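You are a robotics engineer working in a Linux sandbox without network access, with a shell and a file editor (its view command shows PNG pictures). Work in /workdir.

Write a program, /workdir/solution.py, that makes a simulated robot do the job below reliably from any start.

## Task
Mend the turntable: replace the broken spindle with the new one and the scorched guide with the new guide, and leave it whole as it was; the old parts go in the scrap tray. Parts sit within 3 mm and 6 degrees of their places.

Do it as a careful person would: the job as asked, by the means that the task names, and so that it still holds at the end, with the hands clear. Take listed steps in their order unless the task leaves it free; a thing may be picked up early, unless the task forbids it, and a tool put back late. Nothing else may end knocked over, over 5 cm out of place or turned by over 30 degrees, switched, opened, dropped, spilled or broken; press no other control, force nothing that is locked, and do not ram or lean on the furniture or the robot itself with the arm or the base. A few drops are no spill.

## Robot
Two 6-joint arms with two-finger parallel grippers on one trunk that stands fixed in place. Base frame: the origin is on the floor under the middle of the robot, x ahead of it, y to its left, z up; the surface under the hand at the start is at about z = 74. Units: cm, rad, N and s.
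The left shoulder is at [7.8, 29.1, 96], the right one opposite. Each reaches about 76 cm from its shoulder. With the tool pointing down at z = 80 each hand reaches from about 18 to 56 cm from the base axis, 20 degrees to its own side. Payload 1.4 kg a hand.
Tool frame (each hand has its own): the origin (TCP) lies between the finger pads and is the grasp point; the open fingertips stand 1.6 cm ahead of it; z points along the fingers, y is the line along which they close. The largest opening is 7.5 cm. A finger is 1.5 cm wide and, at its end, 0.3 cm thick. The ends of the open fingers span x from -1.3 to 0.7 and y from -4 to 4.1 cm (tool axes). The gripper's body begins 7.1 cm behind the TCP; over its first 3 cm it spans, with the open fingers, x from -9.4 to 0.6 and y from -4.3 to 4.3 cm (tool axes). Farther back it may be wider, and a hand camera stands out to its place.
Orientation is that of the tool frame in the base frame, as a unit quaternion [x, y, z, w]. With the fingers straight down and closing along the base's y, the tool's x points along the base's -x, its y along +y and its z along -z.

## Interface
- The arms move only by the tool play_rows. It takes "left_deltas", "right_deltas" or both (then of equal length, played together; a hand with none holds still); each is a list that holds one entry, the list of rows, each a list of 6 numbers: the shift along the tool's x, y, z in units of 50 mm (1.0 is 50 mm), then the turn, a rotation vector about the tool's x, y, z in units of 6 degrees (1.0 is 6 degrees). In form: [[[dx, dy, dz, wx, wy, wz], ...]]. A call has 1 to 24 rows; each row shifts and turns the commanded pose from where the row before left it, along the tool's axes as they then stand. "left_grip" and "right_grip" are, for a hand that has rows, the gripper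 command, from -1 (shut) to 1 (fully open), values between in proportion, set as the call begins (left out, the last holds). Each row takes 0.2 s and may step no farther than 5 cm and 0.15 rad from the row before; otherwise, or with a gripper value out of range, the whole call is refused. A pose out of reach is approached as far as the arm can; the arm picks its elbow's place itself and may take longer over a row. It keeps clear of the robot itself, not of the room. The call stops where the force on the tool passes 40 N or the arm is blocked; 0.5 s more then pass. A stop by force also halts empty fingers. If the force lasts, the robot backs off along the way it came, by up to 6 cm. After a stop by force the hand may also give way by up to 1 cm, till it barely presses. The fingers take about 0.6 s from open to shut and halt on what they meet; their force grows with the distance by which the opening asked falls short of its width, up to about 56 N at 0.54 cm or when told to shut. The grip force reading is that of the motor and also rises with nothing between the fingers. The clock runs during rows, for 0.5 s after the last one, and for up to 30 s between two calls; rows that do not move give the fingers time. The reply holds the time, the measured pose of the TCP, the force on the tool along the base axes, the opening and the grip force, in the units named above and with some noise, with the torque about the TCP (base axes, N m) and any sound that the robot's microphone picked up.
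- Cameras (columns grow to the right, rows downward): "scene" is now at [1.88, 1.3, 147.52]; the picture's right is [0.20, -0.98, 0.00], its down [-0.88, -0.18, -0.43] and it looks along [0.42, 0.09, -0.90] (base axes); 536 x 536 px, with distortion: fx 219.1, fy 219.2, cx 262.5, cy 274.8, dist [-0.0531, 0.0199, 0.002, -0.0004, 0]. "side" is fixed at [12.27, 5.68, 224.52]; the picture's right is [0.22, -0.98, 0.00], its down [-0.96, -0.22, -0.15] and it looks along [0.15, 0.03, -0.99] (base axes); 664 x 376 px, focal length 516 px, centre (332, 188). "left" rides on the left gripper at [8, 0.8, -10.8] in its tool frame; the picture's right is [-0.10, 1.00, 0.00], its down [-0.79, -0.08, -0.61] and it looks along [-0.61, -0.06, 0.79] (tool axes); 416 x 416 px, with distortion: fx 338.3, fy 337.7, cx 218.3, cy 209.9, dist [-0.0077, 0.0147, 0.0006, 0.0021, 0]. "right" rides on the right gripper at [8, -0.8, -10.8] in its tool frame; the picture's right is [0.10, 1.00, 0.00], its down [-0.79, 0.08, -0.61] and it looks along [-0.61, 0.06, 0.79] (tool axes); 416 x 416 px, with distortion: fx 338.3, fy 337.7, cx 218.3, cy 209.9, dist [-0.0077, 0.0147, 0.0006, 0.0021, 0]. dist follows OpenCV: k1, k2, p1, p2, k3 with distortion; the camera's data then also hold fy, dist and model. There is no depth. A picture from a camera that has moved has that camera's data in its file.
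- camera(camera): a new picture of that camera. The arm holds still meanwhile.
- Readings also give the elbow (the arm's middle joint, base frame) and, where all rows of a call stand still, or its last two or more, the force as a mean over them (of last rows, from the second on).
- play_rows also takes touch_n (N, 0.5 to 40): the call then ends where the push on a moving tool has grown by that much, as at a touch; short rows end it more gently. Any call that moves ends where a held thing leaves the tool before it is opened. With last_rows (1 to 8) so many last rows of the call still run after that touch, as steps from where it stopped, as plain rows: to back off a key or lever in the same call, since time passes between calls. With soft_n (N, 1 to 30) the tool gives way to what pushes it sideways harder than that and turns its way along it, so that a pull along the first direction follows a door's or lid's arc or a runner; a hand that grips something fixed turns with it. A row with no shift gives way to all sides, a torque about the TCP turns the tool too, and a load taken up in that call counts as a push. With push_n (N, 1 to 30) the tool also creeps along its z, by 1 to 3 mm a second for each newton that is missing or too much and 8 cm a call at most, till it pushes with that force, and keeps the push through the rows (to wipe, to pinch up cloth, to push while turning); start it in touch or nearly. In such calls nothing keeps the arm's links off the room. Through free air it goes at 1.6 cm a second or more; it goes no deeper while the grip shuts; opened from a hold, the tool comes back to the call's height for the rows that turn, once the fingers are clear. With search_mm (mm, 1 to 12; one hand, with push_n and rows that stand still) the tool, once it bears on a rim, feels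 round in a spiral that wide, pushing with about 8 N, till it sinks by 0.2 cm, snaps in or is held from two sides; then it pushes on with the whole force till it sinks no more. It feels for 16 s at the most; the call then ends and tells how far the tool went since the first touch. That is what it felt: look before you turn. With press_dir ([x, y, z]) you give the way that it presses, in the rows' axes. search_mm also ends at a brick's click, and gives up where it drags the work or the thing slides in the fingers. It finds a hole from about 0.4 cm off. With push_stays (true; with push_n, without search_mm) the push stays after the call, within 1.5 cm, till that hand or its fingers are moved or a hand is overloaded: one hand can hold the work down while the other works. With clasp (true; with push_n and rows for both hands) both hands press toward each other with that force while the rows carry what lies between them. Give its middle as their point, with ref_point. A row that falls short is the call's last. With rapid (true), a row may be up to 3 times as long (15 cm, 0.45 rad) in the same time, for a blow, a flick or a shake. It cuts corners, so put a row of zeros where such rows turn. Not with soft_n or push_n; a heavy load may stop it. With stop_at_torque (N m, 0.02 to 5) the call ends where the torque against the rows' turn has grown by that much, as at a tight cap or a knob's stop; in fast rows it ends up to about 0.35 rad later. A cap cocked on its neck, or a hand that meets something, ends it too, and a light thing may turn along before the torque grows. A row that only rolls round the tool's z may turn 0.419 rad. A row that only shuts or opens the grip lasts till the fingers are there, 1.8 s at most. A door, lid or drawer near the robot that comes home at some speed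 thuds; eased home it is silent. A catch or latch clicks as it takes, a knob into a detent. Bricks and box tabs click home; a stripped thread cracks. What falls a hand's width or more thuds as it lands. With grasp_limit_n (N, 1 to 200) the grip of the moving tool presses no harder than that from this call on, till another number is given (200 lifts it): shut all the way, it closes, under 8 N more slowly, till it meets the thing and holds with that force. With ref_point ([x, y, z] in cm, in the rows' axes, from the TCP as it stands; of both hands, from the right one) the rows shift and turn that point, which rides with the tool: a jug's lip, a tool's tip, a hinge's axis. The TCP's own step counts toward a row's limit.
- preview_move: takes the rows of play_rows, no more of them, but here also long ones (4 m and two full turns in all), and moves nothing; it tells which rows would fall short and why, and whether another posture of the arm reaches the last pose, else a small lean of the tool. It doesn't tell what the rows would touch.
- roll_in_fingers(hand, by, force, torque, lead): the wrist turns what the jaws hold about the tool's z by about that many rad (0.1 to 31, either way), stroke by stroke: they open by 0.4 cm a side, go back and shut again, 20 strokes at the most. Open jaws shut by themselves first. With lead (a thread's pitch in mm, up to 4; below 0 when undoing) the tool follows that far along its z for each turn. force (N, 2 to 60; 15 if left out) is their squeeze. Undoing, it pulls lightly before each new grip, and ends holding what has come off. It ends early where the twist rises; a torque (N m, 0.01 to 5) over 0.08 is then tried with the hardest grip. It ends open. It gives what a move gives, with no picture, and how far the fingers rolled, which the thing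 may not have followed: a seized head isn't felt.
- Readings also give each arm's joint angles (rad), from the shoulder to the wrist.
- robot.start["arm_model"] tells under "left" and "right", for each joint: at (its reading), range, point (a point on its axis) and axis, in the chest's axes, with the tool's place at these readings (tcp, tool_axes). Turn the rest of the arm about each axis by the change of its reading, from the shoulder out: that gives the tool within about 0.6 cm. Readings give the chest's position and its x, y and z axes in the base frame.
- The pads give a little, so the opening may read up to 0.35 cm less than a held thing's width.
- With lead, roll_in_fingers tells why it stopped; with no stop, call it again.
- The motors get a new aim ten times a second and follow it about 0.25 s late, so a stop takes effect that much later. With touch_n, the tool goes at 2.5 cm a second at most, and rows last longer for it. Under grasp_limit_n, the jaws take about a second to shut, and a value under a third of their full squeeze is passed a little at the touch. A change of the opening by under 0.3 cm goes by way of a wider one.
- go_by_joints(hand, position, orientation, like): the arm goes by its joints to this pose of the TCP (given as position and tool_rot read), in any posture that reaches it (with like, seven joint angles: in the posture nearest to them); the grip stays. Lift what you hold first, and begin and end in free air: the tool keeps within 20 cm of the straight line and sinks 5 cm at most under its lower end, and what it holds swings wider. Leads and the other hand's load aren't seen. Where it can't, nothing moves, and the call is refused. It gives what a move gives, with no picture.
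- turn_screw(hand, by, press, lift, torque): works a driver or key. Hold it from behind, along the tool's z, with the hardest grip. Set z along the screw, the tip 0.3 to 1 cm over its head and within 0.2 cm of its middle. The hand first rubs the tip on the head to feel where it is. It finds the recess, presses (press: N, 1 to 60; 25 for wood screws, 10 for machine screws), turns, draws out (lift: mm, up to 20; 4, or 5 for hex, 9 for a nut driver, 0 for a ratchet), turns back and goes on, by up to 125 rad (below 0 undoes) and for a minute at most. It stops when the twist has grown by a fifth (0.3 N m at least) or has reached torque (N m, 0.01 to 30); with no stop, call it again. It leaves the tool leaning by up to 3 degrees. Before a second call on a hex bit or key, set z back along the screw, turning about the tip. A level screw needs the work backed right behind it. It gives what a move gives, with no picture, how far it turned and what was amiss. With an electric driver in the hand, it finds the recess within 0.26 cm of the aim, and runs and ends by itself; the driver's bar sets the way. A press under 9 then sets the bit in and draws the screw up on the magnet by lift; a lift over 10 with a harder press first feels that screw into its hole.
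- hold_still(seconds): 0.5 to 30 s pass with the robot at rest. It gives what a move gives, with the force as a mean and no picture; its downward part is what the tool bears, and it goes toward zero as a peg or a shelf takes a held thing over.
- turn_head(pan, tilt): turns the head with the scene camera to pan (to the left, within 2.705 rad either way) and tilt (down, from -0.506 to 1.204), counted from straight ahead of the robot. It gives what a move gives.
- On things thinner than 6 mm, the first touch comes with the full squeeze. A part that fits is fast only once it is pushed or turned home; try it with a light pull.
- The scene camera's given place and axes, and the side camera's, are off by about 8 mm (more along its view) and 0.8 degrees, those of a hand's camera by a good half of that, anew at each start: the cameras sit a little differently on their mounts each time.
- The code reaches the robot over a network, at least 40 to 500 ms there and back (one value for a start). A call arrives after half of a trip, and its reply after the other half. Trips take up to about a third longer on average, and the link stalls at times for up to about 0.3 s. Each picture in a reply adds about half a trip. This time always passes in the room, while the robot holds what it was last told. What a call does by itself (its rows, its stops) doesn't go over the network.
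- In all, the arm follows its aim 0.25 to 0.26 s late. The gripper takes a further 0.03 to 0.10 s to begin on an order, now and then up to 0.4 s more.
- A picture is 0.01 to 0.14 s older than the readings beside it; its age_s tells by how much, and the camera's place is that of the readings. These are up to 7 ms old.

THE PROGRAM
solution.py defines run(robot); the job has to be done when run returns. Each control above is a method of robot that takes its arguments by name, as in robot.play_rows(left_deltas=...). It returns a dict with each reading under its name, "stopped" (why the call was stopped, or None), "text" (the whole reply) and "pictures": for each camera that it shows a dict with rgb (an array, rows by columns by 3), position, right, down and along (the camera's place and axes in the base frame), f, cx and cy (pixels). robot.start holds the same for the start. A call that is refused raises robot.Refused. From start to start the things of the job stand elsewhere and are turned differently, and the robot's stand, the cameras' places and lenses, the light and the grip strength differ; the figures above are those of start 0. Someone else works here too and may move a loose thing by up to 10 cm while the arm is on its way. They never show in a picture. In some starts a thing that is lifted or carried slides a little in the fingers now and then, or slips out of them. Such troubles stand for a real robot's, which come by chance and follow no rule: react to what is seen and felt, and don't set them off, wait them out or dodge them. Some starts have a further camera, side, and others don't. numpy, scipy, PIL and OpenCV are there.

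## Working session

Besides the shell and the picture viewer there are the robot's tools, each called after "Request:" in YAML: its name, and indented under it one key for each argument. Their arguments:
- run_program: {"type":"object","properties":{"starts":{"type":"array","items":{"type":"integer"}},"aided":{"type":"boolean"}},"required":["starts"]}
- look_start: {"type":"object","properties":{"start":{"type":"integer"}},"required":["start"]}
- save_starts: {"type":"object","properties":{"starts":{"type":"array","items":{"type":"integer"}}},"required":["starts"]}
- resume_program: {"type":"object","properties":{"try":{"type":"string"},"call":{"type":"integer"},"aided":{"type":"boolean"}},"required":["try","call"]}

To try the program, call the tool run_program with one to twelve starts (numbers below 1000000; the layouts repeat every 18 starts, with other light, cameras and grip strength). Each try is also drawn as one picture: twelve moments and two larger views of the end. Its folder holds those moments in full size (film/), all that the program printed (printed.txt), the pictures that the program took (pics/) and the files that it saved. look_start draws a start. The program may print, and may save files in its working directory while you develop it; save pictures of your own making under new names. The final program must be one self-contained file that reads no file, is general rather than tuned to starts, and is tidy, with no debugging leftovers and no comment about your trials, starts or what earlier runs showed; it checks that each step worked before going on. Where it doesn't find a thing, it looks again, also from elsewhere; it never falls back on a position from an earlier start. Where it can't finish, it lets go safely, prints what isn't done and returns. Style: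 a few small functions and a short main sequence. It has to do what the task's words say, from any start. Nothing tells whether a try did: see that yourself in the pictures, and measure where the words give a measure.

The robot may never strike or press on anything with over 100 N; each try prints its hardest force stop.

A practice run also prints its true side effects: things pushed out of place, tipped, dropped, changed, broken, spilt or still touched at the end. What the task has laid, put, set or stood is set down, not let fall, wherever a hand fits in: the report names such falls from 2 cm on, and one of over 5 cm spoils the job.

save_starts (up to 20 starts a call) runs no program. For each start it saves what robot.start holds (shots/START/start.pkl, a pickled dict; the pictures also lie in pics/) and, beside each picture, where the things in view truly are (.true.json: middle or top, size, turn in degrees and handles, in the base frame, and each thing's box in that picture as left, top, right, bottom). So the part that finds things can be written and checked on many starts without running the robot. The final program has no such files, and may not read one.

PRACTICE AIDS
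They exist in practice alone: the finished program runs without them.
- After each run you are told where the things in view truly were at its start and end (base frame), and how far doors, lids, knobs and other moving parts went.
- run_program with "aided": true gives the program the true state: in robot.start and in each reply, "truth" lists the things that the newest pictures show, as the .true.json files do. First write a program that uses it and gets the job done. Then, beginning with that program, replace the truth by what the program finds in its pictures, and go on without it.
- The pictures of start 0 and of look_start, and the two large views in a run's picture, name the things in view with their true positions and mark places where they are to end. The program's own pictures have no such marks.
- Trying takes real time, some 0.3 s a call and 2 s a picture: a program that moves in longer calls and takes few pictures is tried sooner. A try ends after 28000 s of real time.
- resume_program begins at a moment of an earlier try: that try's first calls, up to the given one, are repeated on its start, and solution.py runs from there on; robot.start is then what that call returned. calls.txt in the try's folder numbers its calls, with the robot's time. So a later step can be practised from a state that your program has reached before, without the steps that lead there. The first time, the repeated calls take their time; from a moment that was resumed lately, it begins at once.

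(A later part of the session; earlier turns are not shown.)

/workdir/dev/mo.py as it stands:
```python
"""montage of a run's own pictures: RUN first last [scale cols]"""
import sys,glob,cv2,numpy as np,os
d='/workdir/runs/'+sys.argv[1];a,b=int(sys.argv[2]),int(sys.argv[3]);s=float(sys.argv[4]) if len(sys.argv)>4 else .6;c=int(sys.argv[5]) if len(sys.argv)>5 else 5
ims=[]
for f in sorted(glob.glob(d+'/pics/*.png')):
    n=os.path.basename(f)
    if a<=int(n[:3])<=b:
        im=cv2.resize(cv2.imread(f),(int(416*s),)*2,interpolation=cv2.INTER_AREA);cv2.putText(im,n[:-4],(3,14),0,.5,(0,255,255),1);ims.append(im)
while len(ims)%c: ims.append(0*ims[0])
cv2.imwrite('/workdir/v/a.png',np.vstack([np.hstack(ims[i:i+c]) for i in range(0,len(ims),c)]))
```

```bash
cd /workdir && cat src/k_main.py && cat src/h_things.py
```

```text
# ---------------------------------------------------------------- the job

LEEWAYS = (0.15, 0.15, 0.16, 0.17, 0.18, 0.2, 0.22, 0.24, 0.24, 0.24, 0.24, 0.24)
GUIDE_LEEWAYS = (0.21, 0.22, 0.23, 0.24, 0.25, 0.26)
TRUST, GLASS_SHIFT = np.array([[0.15], [1.0]]), np.array([[0.28], [0.0]])


class Job(Finder):
    """The steps of the repair; each is repeated until the pictures show it done."""

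    def bring(self, part, arrived, goals, arms, fitting=False):
        """Takes the part to one of the goals, by way of the bare table if no grasp suits both ends."""
        for leeway in LEEWAYS:
            self.require(part)
            if arrived(leeway):
                return
            poses = goals()
            plan = make_plan(self, part, poses, arms)
            if not plan and not fitting:
                plan = make_plan(self, part, poses, arms, cramped=True)
            transfer = Transfer(self, part, plan or self.plan_regrasp(part, poses, arms))
            try:
                if plan and fitting:
                    transfer.fit()
                else:
                    transfer.lay()
            except Retry as trouble:
                print(f"{part.name}: {trouble}; trying again")
                part.failed += (transfer.origin @ transfer.grasp.tool,)
                part.loosen(spread(0.4, 3))
            finally:
                transfer.let_go()
        raise GiveUp(f"the {part.name} does not get to its place")

    def stopovers(self, part, goals, arms, spare, cramped):
        """Lists of poses on the bare table that bring the part nearer to its goals, the most useful first."""
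        def leading(poses, targets):
            good = np.array([any(ways_to_hold(self, part, pose, targets, arms)) for pose in poses])
            safe = good & np.roll(good, 1) & np.roll(good, -1)
            return list(compress(poses, safe if safe.any() else good))

        wish = apply(self.base.pose, [-12, 34 * arms[0].outward, -5])
        place = self.free_place(arms[0], part, wish, wish, spare)
        stands = spins(shift(place) @ part.rests[0], 0, 360, 15)
        yield leading(stands, goals)
        if tilt(part.pose) > rad(20):
            turned = spins(part.lying_at(place), 0, 360, 15)
            yield leading(turned, goals)
            yield stands
            yield leading(turned, stands)
            yield spins(shift(place) @ part.on_edge, 0, 360, 15)
            if cramped:
                yield turned

    def plan_regrasp(self, part, goals, arms):
        """Tries a place near by, then a roomy one; at last the hand makes do with less room or a makeshift grasp."""
        for cramped, spare in product((False, True), (1.8, 9)):
            if any(ways_to_hold(self, part, part.pose, [part.pose], arms, cramped)):
                for poses in self.stopovers(part, goals, arms, spare, cramped):
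                    plan = make_plan(self, part, poses, arms, cramped)
                    if plan:
                        return plan
        raise GiveUp(f"no hand can take the {part.name}")

    def near_seat(self, part, pose, distance):
        return any(near(self.base.pose @ seat, pose, distance, 4) for seat in part.seats)

    def seated(self, part, leeway):
        """A part that snaps into a socket is centred by that, and cannot sit too low."""
        if part.entry:
            return self.snapped and near(self.base.pose @ up(-0.5) @ SPINDLE_SEAT, part.pose, 1.0, 7)
        return norm(apply(inv(self.base.pose), part.point)[:2]) < leeway and self.near_seat(part, part.pose, 0.5)

    def install(self, part, arms, arrived=None):
        def goals():
            return [self.base.pose @ seat for seat in part.seats]

        self.bring(part, arrived or partial(self.seated, part), goals, arms, fitting=True)

    def in_tray(self, part):
        self.require(self.tray)
        return (np.abs(apply(inv(self.tray.pose) @ part.pose, part.balls[:, :3])) < [11.3, 12.3, 3]).all()

    def scrap(self, part):
        """A part that has fallen into the tray is taken up again and set down, if a hand fits in."""
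        def goals():
            floor = self.tray.pose @ up(-2.6)
            rest = part.lying_at(floor[:3, 3]) if tilt(part.pose) > rad(40) else floor @ part.rests[0]
            return spins(rest, 0, 360, 15)

        self.bring(part, lambda _: self.in_tray(part), goals, [self.right, self.left])
        if part.fallen:
            with suppress(GiveUp):
                self.bring(part, lambda _: self.in_tray(part) and not part.fallen, goals, [self.right, self.left])

    def take_out(self, part):
        """Once an old part is off the base the work can go on; the tray is checked again at the end."""
        try:
            self.scrap(part)
        except GiveUp:
            if norm(part.point - self.base.point) < 20:
                raise

    def set_platter_aside(self):
        platter, guide = self.platter, self.new_guide

        def arrived(_):
            return platter.point[2] < TABLE_Z + 4 and norm(platter.point - guide.point) > platter.radius + 6

        def goals():
            place = self.free_place(self.left, platter, apply(self.base.pose, [0, 48, -5]), [38, 45])
            return spins(shift(place) @ platter.rests[0], 0, 360, 10)

        self.bring(platter, arrived, goals, [self.left])

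    def find_old_guide(self):
        """The new guide is to be turned as the old one is."""
        base, guide = self.base, self.old_guide
        pictures = filter(self.see_hub, self.views(self.right, base.point, 30))
        in_well = [(guide.rests, base.point[2] - 0.4)]
        if not any(self.spot(picture, guide, base.point, 1, in_well) for picture in pictures):
            self.require(guide)
        self.new_guide.seats = spins(GUIDE_SEAT @ turn("z", yaw(inv(base.pose) @ guide.pose)), 0, 360, 120)

    def replace_spindle(self):
        self.take_out(self.old_spindle)
        self.put_spindle_in()

    def put_spindle_in(self):
        self.install(self.new_spindle, [self.right, self.left])

    def replace_guide(self):
        self.take_out(self.old_guide)
        self.put_guide_in()

    def put_guide_in(self):
        """The platter must not lie in the guide's way; a guide that shows nowhere is sought under it."""
        guide = self.new_guide
        guide.loosen(spread(0.4, 2))
        if not self.find(guide):
            guide.put(shift(self.platter.point[:2], TABLE_Z) @ guide.rests[0], LOOSE)
        self.set_platter_aside()
        self.install(guide, [self.left, self.right])

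    def misfits(self):
        """How far platter and guide lie off the spindle, from two sides: glass shifts things along a view."""
        parts, ways, offsets = (self.platter, self.new_guide), [], []
        for arm in (self.right, self.left):
            for picture in islice(self.views(arm, self.base.point + 3 * UP, 38), 3):
                self.see_hub(picture)
                spindle, *poses = found = [self.sighting(picture, part) for part in (self.new_spindle, *parts)]
                if all(pose is not None for pose in found) and self.near_seat(self.new_guide, poses[1], 1.5):
                    way = turn("z", -heading(self.base.point - arm.camera.point))[:2, :2]
                    ways.extend(TRUST * way)
                    offsets.extend(TRUST * (way @ (poses - spindle)[:, :2, 3].T + GLASS_SHIFT))
                    break
        return norm(np.linalg.lstsq(ways, offsets, rcond=None)[0], axis=0) if ways else (np.inf, np.inf)

    def put_platter_back(self):
        """The platter may push the guide aside or ride up on the spindle; then both are put in anew."""
        platter, misfits = self.platter, np.full(2, np.inf)

        def arrived(leeway):
            height = apply(inv(self.base.pose @ PLATTER_SEAT), platter.point)[2]
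            if height < -1.3:
                return False
            misfits[:] = self.misfits() if height < 0.33 else np.inf
            if not self.near_seat(platter, platter.pose, 0.6):
                misfits[0] = np.inf
            return misfits[0] < min(leeway + 0.06, 0.25) or misfits[1] > guide_leeway

        for attempt, guide_leeway in enumerate(GUIDE_LEEWAYS):
            if attempt or not self.snapped:
                self.set_platter_aside()
                self.put_spindle_in()
                self.put_guide_in()
            self.install(platter, [self.left, self.right], arrived)
            if misfits[1] <= guide_leeway and self.snapped:
                return
        raise GiveUp("the platter does not settle on the guide")

    def check_scrap(self):
        self.scrap(self.old_spindle)
        self.scrap(self.old_guide)

    def clear_hands(self):
        for arm in (self.left, self.right, self.left):
            self.park(arm)


def run(robot):
    job = Job(robot)
    to_do = {"find the things": job.survey,
             "take the platter off": job.set_platter_aside,
             "see how the old guide lies": job.find_old_guide,
             "replace the spindle": job.replace_spindle,
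             "replace the guide": job.replace_guide,
             "put the platter back": job.put_platter_back,
             "check the scrap tray": job.check_scrap}
    try:
        for name, step in list(to_do.items()):
            step()
            del to_do[name]
        print("The turntable is mended.")
    except GiveUp as reason:
        print(f"Stopped, as {reason}. Not done: {', '.join(to_do)}.")
    finally:
        job.clear_hands()
# ---------------------------------------------------------------- the things of the job

PAD = np.array([0.0, 0.0, 0.6])
TIP_CORNERS = np.array([[0.69, 0.0, 1.39], [-0.39, 0.0, 1.39]])
PLATTER_SEAT, GUIDE_SEAT, SPINDLE_SEAT = up(3.27), up(0.35), up(1.45) @ turn("z", -np.pi / 2)
MAKESHIFT_COST = 3.0
Grasp = namedtuple("Grasp", "tool opening widths cost")


def pinch(lean):
    """A tool that points down, leaning about its closing line, with its lowest corner at z = 0."""
    tool = turn("y", -rad(lean)) @ FINGERS_DOWN @ shift(-PAD)
    return up(-apply(tool, TIP_CORNERS)[:, 2].min()) @ tool


def radial_grasps(angles, radius, z, leans, opening, widths, slant=0, cost=0.0):
    """Grasps that close along a radius, with the hand facing either way round."""
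    places = [turn("z", rad(angle)) @ shift(radius, 0, z) @ turn("y", rad(slant)) for angle in angles]
    return [Grasp(place @ turn("z", rad(way)) @ pinch(lean), opening, widths, cost + (abs(lean - 12) / 60) ** 2)
            for place, way, lean in product(places, (90, -90), leans)]


def moved(grasps, *poses):
    return [grasp._replace(tool=pose @ grasp.tool) for pose in poses for grasp in grasps]


def scoops(aside):
    """Wide grasps from above in all directions, whose closing lines pass the origin at this distance."""
    grasps = radial_grasps([0], 0, 1.05, range(-15, 46, 15), 6.2, (0.1, 5.6), cost=MAKESHIFT_COST + abs(aside))
    return moved(grasps, *(turn("z", rad(angle)) @ shift(0, aside, 0) for angle in range(0, 180, 15)))


def glass_rim(eye, z, channel=DARK):
    """The platter shows a dark line along those parts of its rim that are seen about from above."""
    edges = outline(circle(12.19, z, 180), channel)
    rays = eye - edges.points
    slant = np.arctan2(-(rays * edges.points)[:, :2].sum(1) / 12.19, rays[:, 2])
    return only(edges, (slant > rad(-23)) & (slant < rad(32)))


class Base(Thing):
    """Its frame lies on the hub, 5 cm over the table, with x toward the back wall."""
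    solids = (box((-15.3, 15.3), (-15.1, 15.1), (-5, 0.0)), box((14.5, 15.3), (-15.1, 15.1), (0, 4.6)),
              box((-15.3, -9.3), (-15.1, 15.1), (-5, 0.4)), box((9.3, 15), (-15.1, 15.1), (-5, 0.4)),
              box((-15, 15), (9.3, 15.1), (-5, 0.4)), box((-15, 15), (-15.1, -9.3), (-5, 0.4)),
              box((-15, 15), (14.7, 15.1), (-5, 0.9)), box((-15, 15), (-15.1, -14.7), (-5, 0.9)),
              box((-13, 13), (-17.2, 17.2), (-5, -4.6)), box((21, 60), (-30, 38), (-5, 24)),
              box((-80, 80), (76, 120), (-5, 80)))
    rests, cell, distance, covered = spins(up(5), -45, 46, 3), 0.4, 46, True

    well = joined(outline(circle(9.27, 0.46, 120)[::-1], PALE), outline(circle(0.8, 0.16, 24), DARK),
                  outline(circle(0.2, 0.18, 10) + [0, -3.1, 0], RED))

    def shapes(self):
        return (self.shape if self.covered else lambda eye: self.well,)

    def shape(self, eye):
        """The front edge and the side rails, with the platter in its place."""
        parts = [outline([[-14.52, 14, 0.36], [-14.52, -14, 0.36]], PALE)]
        for side in (1, -1):
            for y, z in [(14.75, 0.89)] if eye[1] * side > 14.75 else [(14.75, 0.31), (15.0, 0.89)]:
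                parts.append(outline([[14 * side, y * side, z], [-14 * side, y * side, z]], PALE))
        edges = joined(*parts)
        through = edges.points + (eye - edges.points) * 2.8 / eye[2]
        return joined(only(edges, norm(through[:, :2], axis=1) > 12.7), glass_rim(eye, PLATTER_SEAT[2, 3]))


class Tray(Thing):
    solids = (box((-11.5, 11.5), (-12.5, 12.5), (-3, -2.6)),
              *(box((x - 0.25, x + 0.25), (-12.5, 12.5), (-3, 0)) for x in (-11.3, 11.3)),
              *(box((-11.5, 11.5), (y - 0.25, y + 0.25), (-3, 0)) for y in (-12.3, 12.3)))
    rests, cell, distance = spins(up(3), -90, 90, 3), 0.5, 40

    def shape(self, eye):
        return silhouette(eye, [corners(box((-11.5, 11.5), (-12.5, 12.5), (-3, 0)))], RED, 0.8)


class Block(Thing):
    solids = (cylinder(2.8, (-1.6, 0)),)
    rests, cell, distance = [up(1.6)], 0.15, 24

    def shape(self, eye):
        return joined(outline(circle(2.8, 0, 48), ANY), outline(circle(0.75, 0, 24), DARK))


class Part(Thing):
    """A thing to be carried: it has grasps, a force to hold it with and a weight."""
    weight, cell, hover, on_edge = 0.0, 0.15, 0.9, up(2.3)
    lift, entry, foot = 3.0, 0.0, np.eye(4)
    watchers, snug = ("holder", "helper"), (0, FULL_OPENING)
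    failed, fallen = (), False

    def makeshifts(self):
        """Grasps from above that take it by whatever the fingers meet; it may turn in them."""
        return []

    def droop(self, opening):
        return 0.0

    def has_its_colour(self, picture, pose):
        return True

    def come_to_rest(self):
        self.put(self.pose, spread(0.4, 3))

    def stances(self):
        """A flat part may also lie with one side up on something."""
        leaning = (up(self.radius * np.sin(angle)) @ turn("y", angle) @ rest
                   for angle in rad([12, 22]) for rest in self.rests[::8])
        return self.rests, [pose for lean in leaning for pose in spins(lean, 0, 360, 30)]

    def height(self, pose):
        """How far its frame lies over its lowest point at this pose."""
        return (self.balls[:, 3] - self.balls[:, :3] @ pose[2, :3]).max()

    def lying_at(self, place):
        """Its pose if it lay at another place as it does now."""
        return shift(place - self.point) @ up(self.height(self.pose)) @ self.pose


class Spindle(Part):
    """Its frame lies on top of the head, with x toward the lobe that has the red dot."""
    lobe = np.r_[circle(2.46, 0, 4, -0.39, 0.39), circle(2.66, -0.54, 4, -0.386, 0.386),
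                 prism(np.array([[1, 0.8, 0], [1, -0.8, 0]]), 0.22)]
    pieces = [prism(circle(1.36, 0, 30), 0.22), prism(circle(0.64, 0, 16), 2.65), *three(lobe)]
    dot = np.array([1.82, 0, 0])
    balls = np.r_[balls(np.concatenate(three([[2.1, 0.5, -0.2], [2.1, -0.5, -0.2], [1, 0, -0.2]])), 0.55),
                  balls([[0, 0, -0.3], [0, 0, -1.2], [0, 0, -2.1]], 0.65)]
    lying = up(1.95) @ turn("y", rad(-58))
    on_edge, on_head = up(2.2) @ turn("y", rad(-85)), turn("y", np.pi)
    rests = spins(up(2.78), 0, 120, 8) + spins(lying, 0, 360, 10)
    along_lobe = radial_grasps((0, 120, 240), 0.62, -1.0, range(-18, 43, 6), 5.6, (3.3, 4.5))
    across_lobes = radial_grasps([90], 0, -1.0, range(-84, 85, 6), 7.0, (4.6, 5.5), cost=0.25)
    by_stem = radial_grasps(range(0, 180, 30), 0, 1.0, range(-60, 61, 10), 3.2, (0.9, 1.6), cost=0.5)
    thirds = spins(up(0), 0, 360, 120)
    grasps = along_lobe + moved(moved(across_lobes, shift(-0.4, 0, 0)), *thirds) + moved(by_stem, on_head)
    anyhow = sum(map(scoops, np.linspace(-1, 1, 5)), [])
    radius, distance, force, hover, entry = 2.7, 22, 25, 0.6, 1.3
    foot, watchers, seats, paleness = up(-2.65), ("holder",), [SPINDLE_SEAT], (0.58, np.inf)

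    def shapes(self):
        return self.shape, partial(self.shape, channel=COLD), partial(self.shape, channel=ANY)

    def has_its_colour(self, picture, pose):
        pixels = picture.locate(apply(pose, self.balls[None, :, :3]))
        red, pale = (np.median(sample(picture.channels[channel], pixels)) for channel in (RED, PALE))
        return red < 0.5 and self.paleness[0] < pale < self.paleness[1]

    def makeshifts(self):
        middle, floor = apply(self.pose, -1.2 * UP), max(self.point[2] - self.height(self.pose), TABLE_Z)
        return moved(self.anyhow, inv(self.pose) @ shift(middle[:2], floor))

    def stances(self):
        """It may also lie on its head, or askew against something."""
        tipped = [turn("y", -rad(tip)) @ turn("z", rad(roll)) for tip in (30, 55, 80, 150) for roll in (0, 30, 60, 90)]
        askew = [pose for tip in tipped for pose in spins(up(self.height(tip)) @ tip, 0, 360, 20)]
        return self.rests, spins(self.on_head, 0, 120, 8) + askew

    def shape(self, eye, channel=PALE):
        edges = thinned(eye, silhouette(eye, self.pieces, channel, 0.16), 0.12)
        return joined(edges, outline(circle(0.2, 0, 10) + self.dot, RED)) if eye[2] > 0.3 * norm(eye) else edges

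    def orient(self, picture):
        spots = apply(self.pose, three(np.r_[circle(0.08, 0, 7), circle(0.45, 0, 7)] + self.dot))
        red = sample(picture.channels[RED], picture.locate(spots))
        marks = red[:, :8].mean(1) - np.median(red[:, 8:], axis=1)
        shown = marks.max() > max(0.12, 2 * np.median(marks))
        if shown:
            self.spin(rad(120) * marks.argmax())
        return shown != (tilt(self.pose) > rad(100))


class BrokenSpindle(Spindle):
    grasps = [grasp._replace(widths=(0.7 * grasp.widths[0], grasp.widths[1])) for grasp in Spindle.grasps]
    paleness = (0.0, 1.0)

    def orient(self, picture):
        return super().orient(picture) or self.point[2] < TABLE_Z + 5

    def shape(self, eye, channel=DARK):
        """The ends of the two lobes without the dot are chipped, and so left out."""
        edges = super().shape(eye, channel)
        return only(edges, (norm(edges.points[:, :2], axis=1) < 2.1) | (edges.points[:, 0] > 0.5))


class Guide(Part):
    """Its frame lies in the middle of the band, with x toward a wheel."""
    band = [prism(np.r_[circle(7.14, 0.4, 2, a, a + rad(12)), circle(7.52, 0.4, 2, a, a + rad(12))], 0.8)
            for a in rad(np.arange(0, 360, 12))]
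    wheels = three(apply(turn("y", np.pi / 2), prism(circle(0.68, 8.27, 16), 0.55)))
    balls = np.r_[balls(circle(7.4, 0, 48), 0.45), balls(circle(7.8, 0, 3), 0.7)]
    rests, distance = spins(up(0.7), 0, 120, 4), 30
    grasps = radial_grasps([a for a in range(0, 360, 10) if 30 <= a % 120 <= 90], 7.33, -0.05, range(0, 37, 12),
                           1.9, (0.12, 0.9))
    radius, force = 8.3, 30

    def shapes(self):
        return self.shape, self.plain_shape

    def shape(self, eye):
        return joined(outline(circle(7.52, 0.4, 60), PALE, 1), outline(circle(7.14, 0.4, 60)[::-1], PALE, 1),
                      silhouette(eye, self.wheels, DARK, 0.2, self.band))

    def rim(self, eye):
        return circle(7.5, 0.4, 80)

    def plain_shape(self, eye, channel=ANY):
        return joined(silhouette(eye, self.band, channel, 0.8, self.wheels),
                      silhouette(eye, self.wheels, channel, 0.2, self.band))


class ScorchedGuide(Guide):
    wheels, share = three(apply(turn("y", np.pi / 2), prism(circle(0.62, 8.2, 16), 0.5))), 0.55
    grasps = moved(Guide.grasps, up(-0.2))

    def shape(self, eye):
        return self.plain_shape(eye, WARM)


class Platter(Part):
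    """Its frame lies level with the top of the rim. Its balls reach lower than it does, as it may droop."""
    solids = (cylinder(12.2, (-1.2, 0)), cylinder(11.6, (-2.3, -1.2)))
    balls = np.r_[balls(circle(11.0, -1.4, 36), 1.4), balls(circle(8.2, -2.1, 24), 1.4), balls(circle(2, -1.7, 6), 1.4)]
    lugs = np.concatenate(three(np.r_[circle(0.3, -2, 8), circle(0.5, -2, 16)] + [0, 2.05, 0]))
    rests, seats, distance, share, clear = [up(2.3)], [PLATTER_SEAT], 34, 0.75, True
    grasps = radial_grasps(range(0, 360, 20), 11.35, -1.5, range(0, 25, 12), 2.4, (0.2, 0.95), slant=30)
    radius, force, snug, weight, lift, watchers = 12.2, 200, (0.47, 0.72), 5.6, 4.2, ("helper",)

    def shapes(self):
        return self.shape, partial(self.shape, channel=ANY)

    def shape(self, eye, channel=DARK):
        return glass_rim(eye, 0, channel)

    def rim(self, eye):
        return self.shape(eye).points

    def orient(self, picture):
        """Over the table its lugs show as pale spots; faint ones count only where they are expected."""
        if self.point[2] > TABLE_Z + 4:
            return True
        angles = rad(np.arange(-60, 60))
        spots = np.array([apply(self.pose @ turn("z", angle), self.lugs) for angle in angles])
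        pale = sample(picture.channels[PALE], picture.locate(spots))
        marks = np.clip(pale / np.median(pale), 0.9, 1.2).mean(1)
        shown = marks.max() - np.median(marks) > 0.015 or abs(angles[marks.argmax()]) < rad(8)
        if shown:
            self.spin(angles[marks.argmax()])
        return shown or tilt(self.pose) > rad(3)

    def come_to_rest(self):
        self.rests = [Platter.rests[0] @ turn("z", yaw(self.pose))]
        flat = shift(self.point[:2], TABLE_Z) @ self.rests[0]
        if near(self.pose, flat, 1.2, 10):
            self.put(flat, spread([0.5, 0.5, 0.15], [0.4, 0.4, 3]))
        else:
            super().come_to_rest()

    def height(self, pose):
        return super().height(pose) - 1.2

    def droop(self, opening):
        """The sloping rim wedges between the fingers: the wider they stay, the lower its far side hangs."""
        return rad(np.interp(opening, (0.4, 0.55, 0.7, 1.0), (-5, 0, 1.5, 13)))
```

```bash
cd /workdir && cat src/j_handle.py src/e_belief.py
```

```text
# ---------------------------------------------------------------- picking and placing

LEAST_ROOM, HAND_MARGIN, APPROACH = 0.12, 1.3, up(-4.5)
SLIDES = (([0.05, 0.03, 0.05], [0.3, 0.6, 0.15]), ([0.3, 0.1, 0.3], [3, 6, 1]), ([0.6, 0.2, 0.6], [8, 18, 5]))
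RUBS = [0.27 * UP] + [apply(turn("z", rad(155 * k)), [0.3 + 0.035 * k, 0, 0.27]) for k in range(12)]
Plan = namedtuple("Plan", "arm grasp goal")


class Retry(Exception):
    """A step did not work and is to be begun again."""


def need(condition, trouble):
    if not condition:
        raise Retry(trouble)


def in_fingers(tool, cm, degrees):
    """Doubt about a part's pose, given along and about the axes of the tool that holds it."""
    slopes = adjoint(tool @ shift(PAD))
    return slopes @ spread(cm, degrees) @ slopes.T


def hand_fits(bench, arm, part, pose, grasp, margin):
    """Whether the open hand has room at a part with this pose; toward the fingertips it needs less."""
    tool = pose @ grasp.tool
    hand = bench.arm_balls(arm, tool, hand_balls(grasp.opening))
    hand[:, 3] += np.minimum(0.1 * norm(hand[:, :3] - tool[:3, 3], axis=1), margin) - 0.35
    blocks_view = "holder" not in part.watchers and arm.outward * (tool[1, 3] - bench.base.point[1]) < -3
    return not blocks_view and bench.gap(arm, hand, [part, bench.other(arm)]) > 0


def carrying_way(bench, part, plan):
    """Balls for the arm and its load at each pose of a free way from the part to its goal; empty if none."""
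    hand = np.r_[hand_balls(plan.grasp.widths[1]), placed(inv(plan.grasp.tool), part.balls)]
    start, end = (up(part.lift) @ pose @ plan.grasp.tool for pose in (part.pose, plan.goal))
    way = bench.route(plan.arm, start, end, hand, [part, bench.other(plan.arm)])
    stations = [up(-part.lift) @ start, *way, up(-part.lift) @ end, up(3) @ end] if way else []
    return [bench.arm_balls(plan.arm, pose, hand) for pose in plan.arm.path(stations, 5.0)]


def watching_posts(bench, part, plan):
    """Poses from which the other hand's camera sees the part over the base, clear of the way that it comes."""
    helper, point, distance = bench.other(plan.arm), bench.base.point + UP, part.distance + 4
    way = np.concatenate(carrying_way(bench, part, plan))
    holder = bench.arm_balls(plan.arm, plan.goal @ plan.grasp.tool, hand_balls(0))
    present = [helper.pose] if faces(helper, point, distance) else []
    for view in chain(present, bench.viewpoints(helper, point, distance, 62)):
        eye = apply(view, helper.mount[:3, 3])
        edges = apply(plan.goal, part.rim(apply(inv(plan.goal), eye)))
        rays = apply(inv(view @ helper.mount), edges + UP)
        if ((np.abs(rays[:, :2]) < 0.58 * rays[:, 2:]).all() and in_sight(eye, edges, holder) > 55
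                and in_sight(eye, point[None], holder) and clearance(bench.arm_balls(helper, view), way) > 4):
            yield view


def ways_to_hold(bench, part, pose, goals, arms, cramped=False):
    """Arms and grasps that suit the pose and a goal: first those that leave the joints room and have not failed."""
    grasps, margin = (part.grasps + part.makeshifts(), HAND_MARGIN / 2) if cramped else (part.grasps, HAND_MARGIN)
    options = []
    turns = [norm(to_twist(inv(pose) @ goal)[3:]) for goal in goals]
    for (rank, arm), grasp in product(enumerate(arms), grasps):
        room = min(arm.room(pose @ grasp.tool), 0.5)
        reachable = room > LEAST_ROOM and arm.room(pose @ grasp.tool @ APPROACH) > 0.04
        if reachable and hand_fits(bench, arm, part, pose, grasp, margin):
            cost = grasp.cost + 0.2 * rank + 0.15 * sum(near(pose @ grasp.tool, tool, 5, 30) for tool in part.failed)
            for goal, angle in zip(goals, turns):
                least = min(room, arm.room(goal @ grasp.tool))
                if least > LEAST_ROOM:
                    options.append((cost + 0.02 * angle - least, Plan(arm, grasp, goal)))
    plans = (plan for _, plan in sorted(options, key=lambda option: option[0]))
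    return (plan for plan in plans if hand_fits(bench, plan.arm, part, plan.goal, plan.grasp, margin))


def make_plan(bench, part, goals, arms, cramped=False):
    plans = islice(ways_to_hold(bench, part, part.pose, goals, arms, cramped), 30)
    return next((plan for plan in plans if carrying_way(bench, part, plan)), None)


class Transfer:
    """One hand takes one part from where it lies to a goal."""

    def __init__(self, bench, part, plan):
        self.bench, self.part, self.plan = bench, part, plan
        self.origin, self.droop, self.begun = part.pose, 0.0, False
        self.arm, self.grasp, self.goal = plan
        self.helper, self.free_trim = bench.other(self.arm), self.arm.trim
        self.lift, self.watchers = part.lift, [self.arm if role == "holder" else self.helper for role in part.watchers]
        if self.grasp.cost >= MAKESHIFT_COST:
            self.lift, self.watchers = part.lift + 2.5, []

    def holds(self):
        least, most = self.grasp.widths
        return self.part.holder is self.arm and least < self.arm.opening < most and self.arm.squeeze > 8

    def check(self):
        """Makes sure that the part is still held, and follows how it hangs."""
        need(self.holds(), "it is not between the fingers")
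        part, tool, before = self.part, self.grasp.tool, self.droop
        self.droop = -np.sign(tool[:2, 1] @ tool[:2, 3]) * part.droop(self.arm.opening)
        part.anchor = shift(PAD) @ turn("x", self.droop - before) @ shift(-PAD) @ part.anchor

    def post_helper(self):
        bench, helper = self.bench, self.helper
        posts = islice(watching_posts(bench, self.part, self.plan), 6 if helper in self.watchers else 0)
        if any(near(helper.pose, post, 0.01, 0.1) or bench.travel(helper, post) for post in posts):
            bench.see_hub(bench.look(helper))
        else:
            bench.park(helper)

    def reach(self):
        """Brings the open fingers round the part, looking on the way whether it is still there."""
        bench, arm, part, tool = self.bench, self.arm, self.part, self.grasp.tool
        arm.grip(self.grasp.opening)
        above = part.pose @ tool @ APPROACH
        if not bench.route(arm, arm.pose, above):
            bench.park(arm)
        need(bench.travel(arm, above), "there is no way to it")
        for back in (1.8, 0):
            there = arm not in self.watchers or bench.see(bench.look(arm), part)
            need(there or len(part.failed) > 1, "it does not show where it was")
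            self.begun = True
            arm.settle(part.pose @ tool @ up(-back), 0.2, tries=3, step=0.6)
        need(near(arm.pose, part.pose @ tool, 0.6, 3), "the hand is blocked")

    def shut(self):
        """Shuts the fingers; their opening tells if they have gone too deep or not deep enough, and they try anew."""
        arm, part, (least, most) = self.arm, self.part, self.part.snug
        arm.grip(0, part.force)
        for _ in range(4):
            if self.grasp.widths[0] < arm.opening < least:
                part.anchor = up(-0.22) @ part.anchor
            elif arm.opening > min(self.grasp.widths[1], most):
                part.anchor, least = up(0.35 if arm.opening > 1 else 0.18) @ part.anchor, 0
            else:
                return
            arm.grip(self.grasp.opening)
            arm.settle(part.pose @ self.grasp.tool, 0.1, tries=2, step=0.6)
            arm.grip(0, part.force)

    def pick(self):
        arm, part, tool = self.arm, self.part, self.grasp.tool
        self.reach()
        self.origin, self.free_trim = part.pose, arm.trim
        self.shut()
        start, opening = arm.pose, arm.opening
        caught = from_twist(to_twist(inv(start) @ part.pose @ tool) * [1, 0, 1, 0, 1, 0])
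        part.put(start @ caught @ inv(tool), in_fingers(tool, [0.3, 0.1, 0.25], [3, 3, 1.3 if part.weight else 3]), arm)
        self.check()
        arm.load = (apply(part.local, -1.5 * UP), part.weight)
        for height in (0.6 * self.lift,) * bool(part.weight) + tuple(self.lift + np.arange(3)):
            self.move(up(height) @ self.origin, step=0.4)
            need(not part.weight or arm.opening < opening + 0.09, "it sags in the fingers")
            if height >= self.lift and part.point[2] > self.origin[2, 3] + self.lift - 1:
                return
        raise Retry("it does not come loose")

    def watch(self, picture):
        """Sees how the part sits in the fingers, allowing for a slide if it is not where it was."""
        before = self.bench.belief.covariance.copy()
        for cm, degrees in SLIDES:
            self.part.loosen(in_fingers(inv(self.part.local), cm, degrees))
            if self.bench.see(picture, self.part):
                return True
        self.bench.belief.covariance = before
        return False

    def glance(self):
        if self.arm in self.watchers:
            self.watch(self.bench.look(self.arm))

    def move(self, pose, **options):
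        self.arm.move(pose @ inv(self.part.local), **options)
        self.check()

    def carry(self, pose):
        arrived = self.bench.travel(self.arm, pose @ inv(self.part.local), 1.5 if self.part.weight else 2.0)
        self.check()
        need(arrived, "its way is blocked")

    def steer(self, goal):
        """Holds the part where the shoulder can swing it down onto the goal while the other joints stick."""
        arm, part, goal = self.arm, self.part, goal @ self.part.foot
        for leeway in np.maximum(0.07, np.linspace(0, 0.2, 16)):
            foot = part.pose @ part.foot
            hover, landing = arm.swung(goal, goal[2, 3] + part.hover), arm.swung(foot, goal[2, 3])
            if near(landing, goal, leeway, 1.5) and near(foot, hover, 0.35, 3):
                return
            pose = (arm.nudged(foot, hover[:3, 3]) if near(landing, goal, 0.6, 1.4) else hover) @ inv(part.foot)
            need(arm.room(pose @ inv(part.local)) > 0.02, "it sits askew in the fingers")
            self.move(pose, step=0.5)

    def align(self, seat):
        """Steers the part over its seat on the base by pictures that show both."""
        bench, seen = self.bench, 0
        for looker in islice(cycle(self.watchers[::-1]), 6):
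            picture = bench.look(looker)
            bench.see_hub(picture)
            if self.watch(picture):
                seen += 1
                self.steer(up(self.part.entry) @ bench.base.pose @ seat)
            if seen == 3:
                break
        need(seen, "it is not to be seen in the fingers")

    def lower(self, goal):
        self.move(self.arm.swung(self.part.pose, goal[2, 3] - 0.2), step=0.25, press=1.0)

    def set_down(self, goal):
        self.carry(up(self.lift) @ goal)
        self.glance()
        self.move(self.arm.swung(goal, goal[2, 3] + 1.2), step=0.5)
        self.lower(goal)

    def press_home(self, home):
        """Rubs a part to and fro in its hole till it sinks onto the shaft, then presses it till it snaps on."""
        arm, part = self.arm, self.part

        def sinks(offset, force=None):
            foot = arm.nudged(part.pose @ part.foot, (home @ part.foot)[:3, 3] + offset)
            self.move(foot @ inv(part.foot), step=0.2, press=force)
            return part.point[2] < home[2, 3] + 0.5

        if any(map(sinks, RUBS)):
            for force in (4, 8, 13):
                if not sinks(0, force) or self.bench.snapped:
                    return

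    def insert(self, seat):
        """Tells whether the part has gone home; if not, it is lifted off again."""
        arm, part = self.arm, self.part
        self.align(seat)
        home, trim = self.bench.base.pose @ seat, arm.trim
        self.lower(up(part.entry) @ home)
        if part.entry:
            self.press_home(home)
        if near(part.pose, home, 0.5 if part.entry else 0.7, 8):
            return True
        arm.trim = trim
        self.move(arm.nudged(part.pose, np.r_[part.point[:2], home[2, 3] + part.entry + part.hover]), step=0.25)
        return False

    def release(self):
        """Lets the support take the part over, opens the fingers and draws them away."""
        arm, part, pose = self.arm, self.part, self.arm.pose
        if part.holder:
            part.fallen = not self.holds()
            part.come_to_rest()
            if part.fallen and norm(part.point[:2] - self.origin[:2, 3]) < 2:
                part.put(self.origin, LOOSE)
        if arm.load[1] or part.entry:
            arm.load, arm.trim = NO_LOAD, self.free_trim
            arm.move(pose, press=0)
        arm.grip(self.grasp.opening)
        arm.move(pose @ up(-2.5), up(3) @ pose @ up(-3.5), step=0.6)
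        self.begun = False

    def let_go(self):
        """Puts a part that is still held back where it was taken from, and frees the hand."""
        if self.holds():
            with suppress(Retry):
                self.set_down(self.origin)
        if self.begun:
            self.release()

    def lay(self):
        self.bench.park(self.helper)
        self.pick()
        self.glance()
        self.set_down(self.goal)
        self.release()

    def fit(self):
        seat = min(self.part.seats, key=lambda seat: norm(to_twist(inv(self.goal) @ self.bench.base.pose @ seat)))
        self.post_helper()
        self.pick()
        self.glance()
        self.carry(up(self.lift) @ self.goal)
        need(any(self.insert(seat) for _ in range(6)), "it does not go home")
        self.release()


# ---------------------------------------------------------------- what is known, and how well

class Belief:
    """One Kalman filter over the arms' errors and the poses of all things."""

    def __init__(self):
        self.mean, self.covariance = np.zeros(0), np.zeros((0, 0))

    def update(self, slopes, prior, change, posterior):
        gain = self.covariance @ slopes.T @ inv(prior)
        self.mean += gain @ change
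        self.covariance -= gain @ (prior - posterior) @ gain.T
        self.covariance = (self.covariance + self.covariance.T) / 2


class Unknown:
    """Six numbers of the belief, which may stand for the error of a pose."""

    def __init__(self, belief, pose, covariance):
        self.belief, self.index = belief, slice(len(belief.mean), len(belief.mean) + 6)
        belief.mean, belief.covariance = np.pad(belief.mean, (0, 6)), np.pad(belief.covariance, (0, 6))
        self.reset(pose, covariance)

    def reset(self, pose, covariance):
        self.anchor = pose
        self.loosen(covariance, keep=0.0)

    def loosen(self, covariance, keep=1.0):
        self.belief.mean[self.index] *= keep
        self.belief.covariance[self.index] *= keep
        self.belief.covariance[:, self.index] *= keep
        self.belief.covariance[self.index, self.index] += covariance

    @property
    def value(self):
        return self.belief.mean[self.index]

    @property
    def local(self):
        return self.anchor @ from_twist(self.value)

    def columns(self, block):
        slopes = np.zeros((6, len(self.belief.mean)))
        slopes[:, self.index] = block
        return slopes


class Thing(Unknown):
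    """A thing that rests in the room or rides in the hand of its holder."""
    solids, balls, share, clear = (), np.zeros((0, 4)), 0.6, False

    def __init__(self, belief, name):
        super().__init__(belief, np.eye(4), spread(0, 0))
        self.name, self.holder, self.known = name, None, False

    def put(self, pose, covariance, holder=None):
        self.holder, self.known = holder, True
        self.reset(inv(holder.pose) @ pose if holder else pose, covariance)

    def shapes(self):
        """Functions that give the outline for a place of the eye, to be tried in turn."""
        return (self.shape,)

    def stances(self):
        """Lists of the poses in which it may rest on a surface, to be tried in turn."""
        return (self.rests,)

    def orient(self, picture):
        """Settles how the thing is turned where its outline leaves that open."""
        return True

    def spin(self, angle):
        """Turns the thing's frame about its axis and keeps what is known of its place."""
        change, belief = adjoint(turn("z", -angle)), self.belief
        self.anchor = self.anchor @ turn("z", angle)
        belief.mean[self.index] = change @ self.value
        belief.covariance[self.index] = change @ belief.covariance[self.index]
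        belief.covariance[:, self.index] = belief.covariance[:, self.index] @ change.T

    @property
    def pose(self):
        return self.holder.pose @ self.local if self.holder else self.local

    @property
    def point(self):
        return self.pose[:3, 3]

    def slopes(self):
        return self.columns(adjoint(self.pose)) + (self.holder.slopes() if self.holder else 0)


def measure(picture, thing, shape, free):
    """Fits an outline near where the thing is believed to be; gives the fit and the filter's update."""
    slopes = adjoint(inv(thing.pose)) @ (thing.slopes() - picture.camera.slopes())
    prior = slopes @ thing.belief.covariance @ slopes.T + spread(0.02, 0.1)
    expected = inv(picture.camera.pose) @ thing.pose
    fit = fit_outline(picture, expected, prior, shape, free)
    return fit, (slopes, prior, to_twist(inv(expected) @ fit.pose), fit.covariance)


def observe(picture, thing, shape, free):
    """Takes the picture into the belief if it shows the thing about where it should be."""
    fit, (slopes, prior, change, posterior) = measure(picture, thing, shape, free)
    seen = fit.share > thing.share and fit.count > 20 and change @ inv(prior) @ change < 35
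    if seen:
        thing.belief.update(slopes, prior, change, posterior)
    return seen
```

```bash
cd /workdir && python dev/mo.py 095_start310027 259 329 0.7 5
```

```text
(no output)
```

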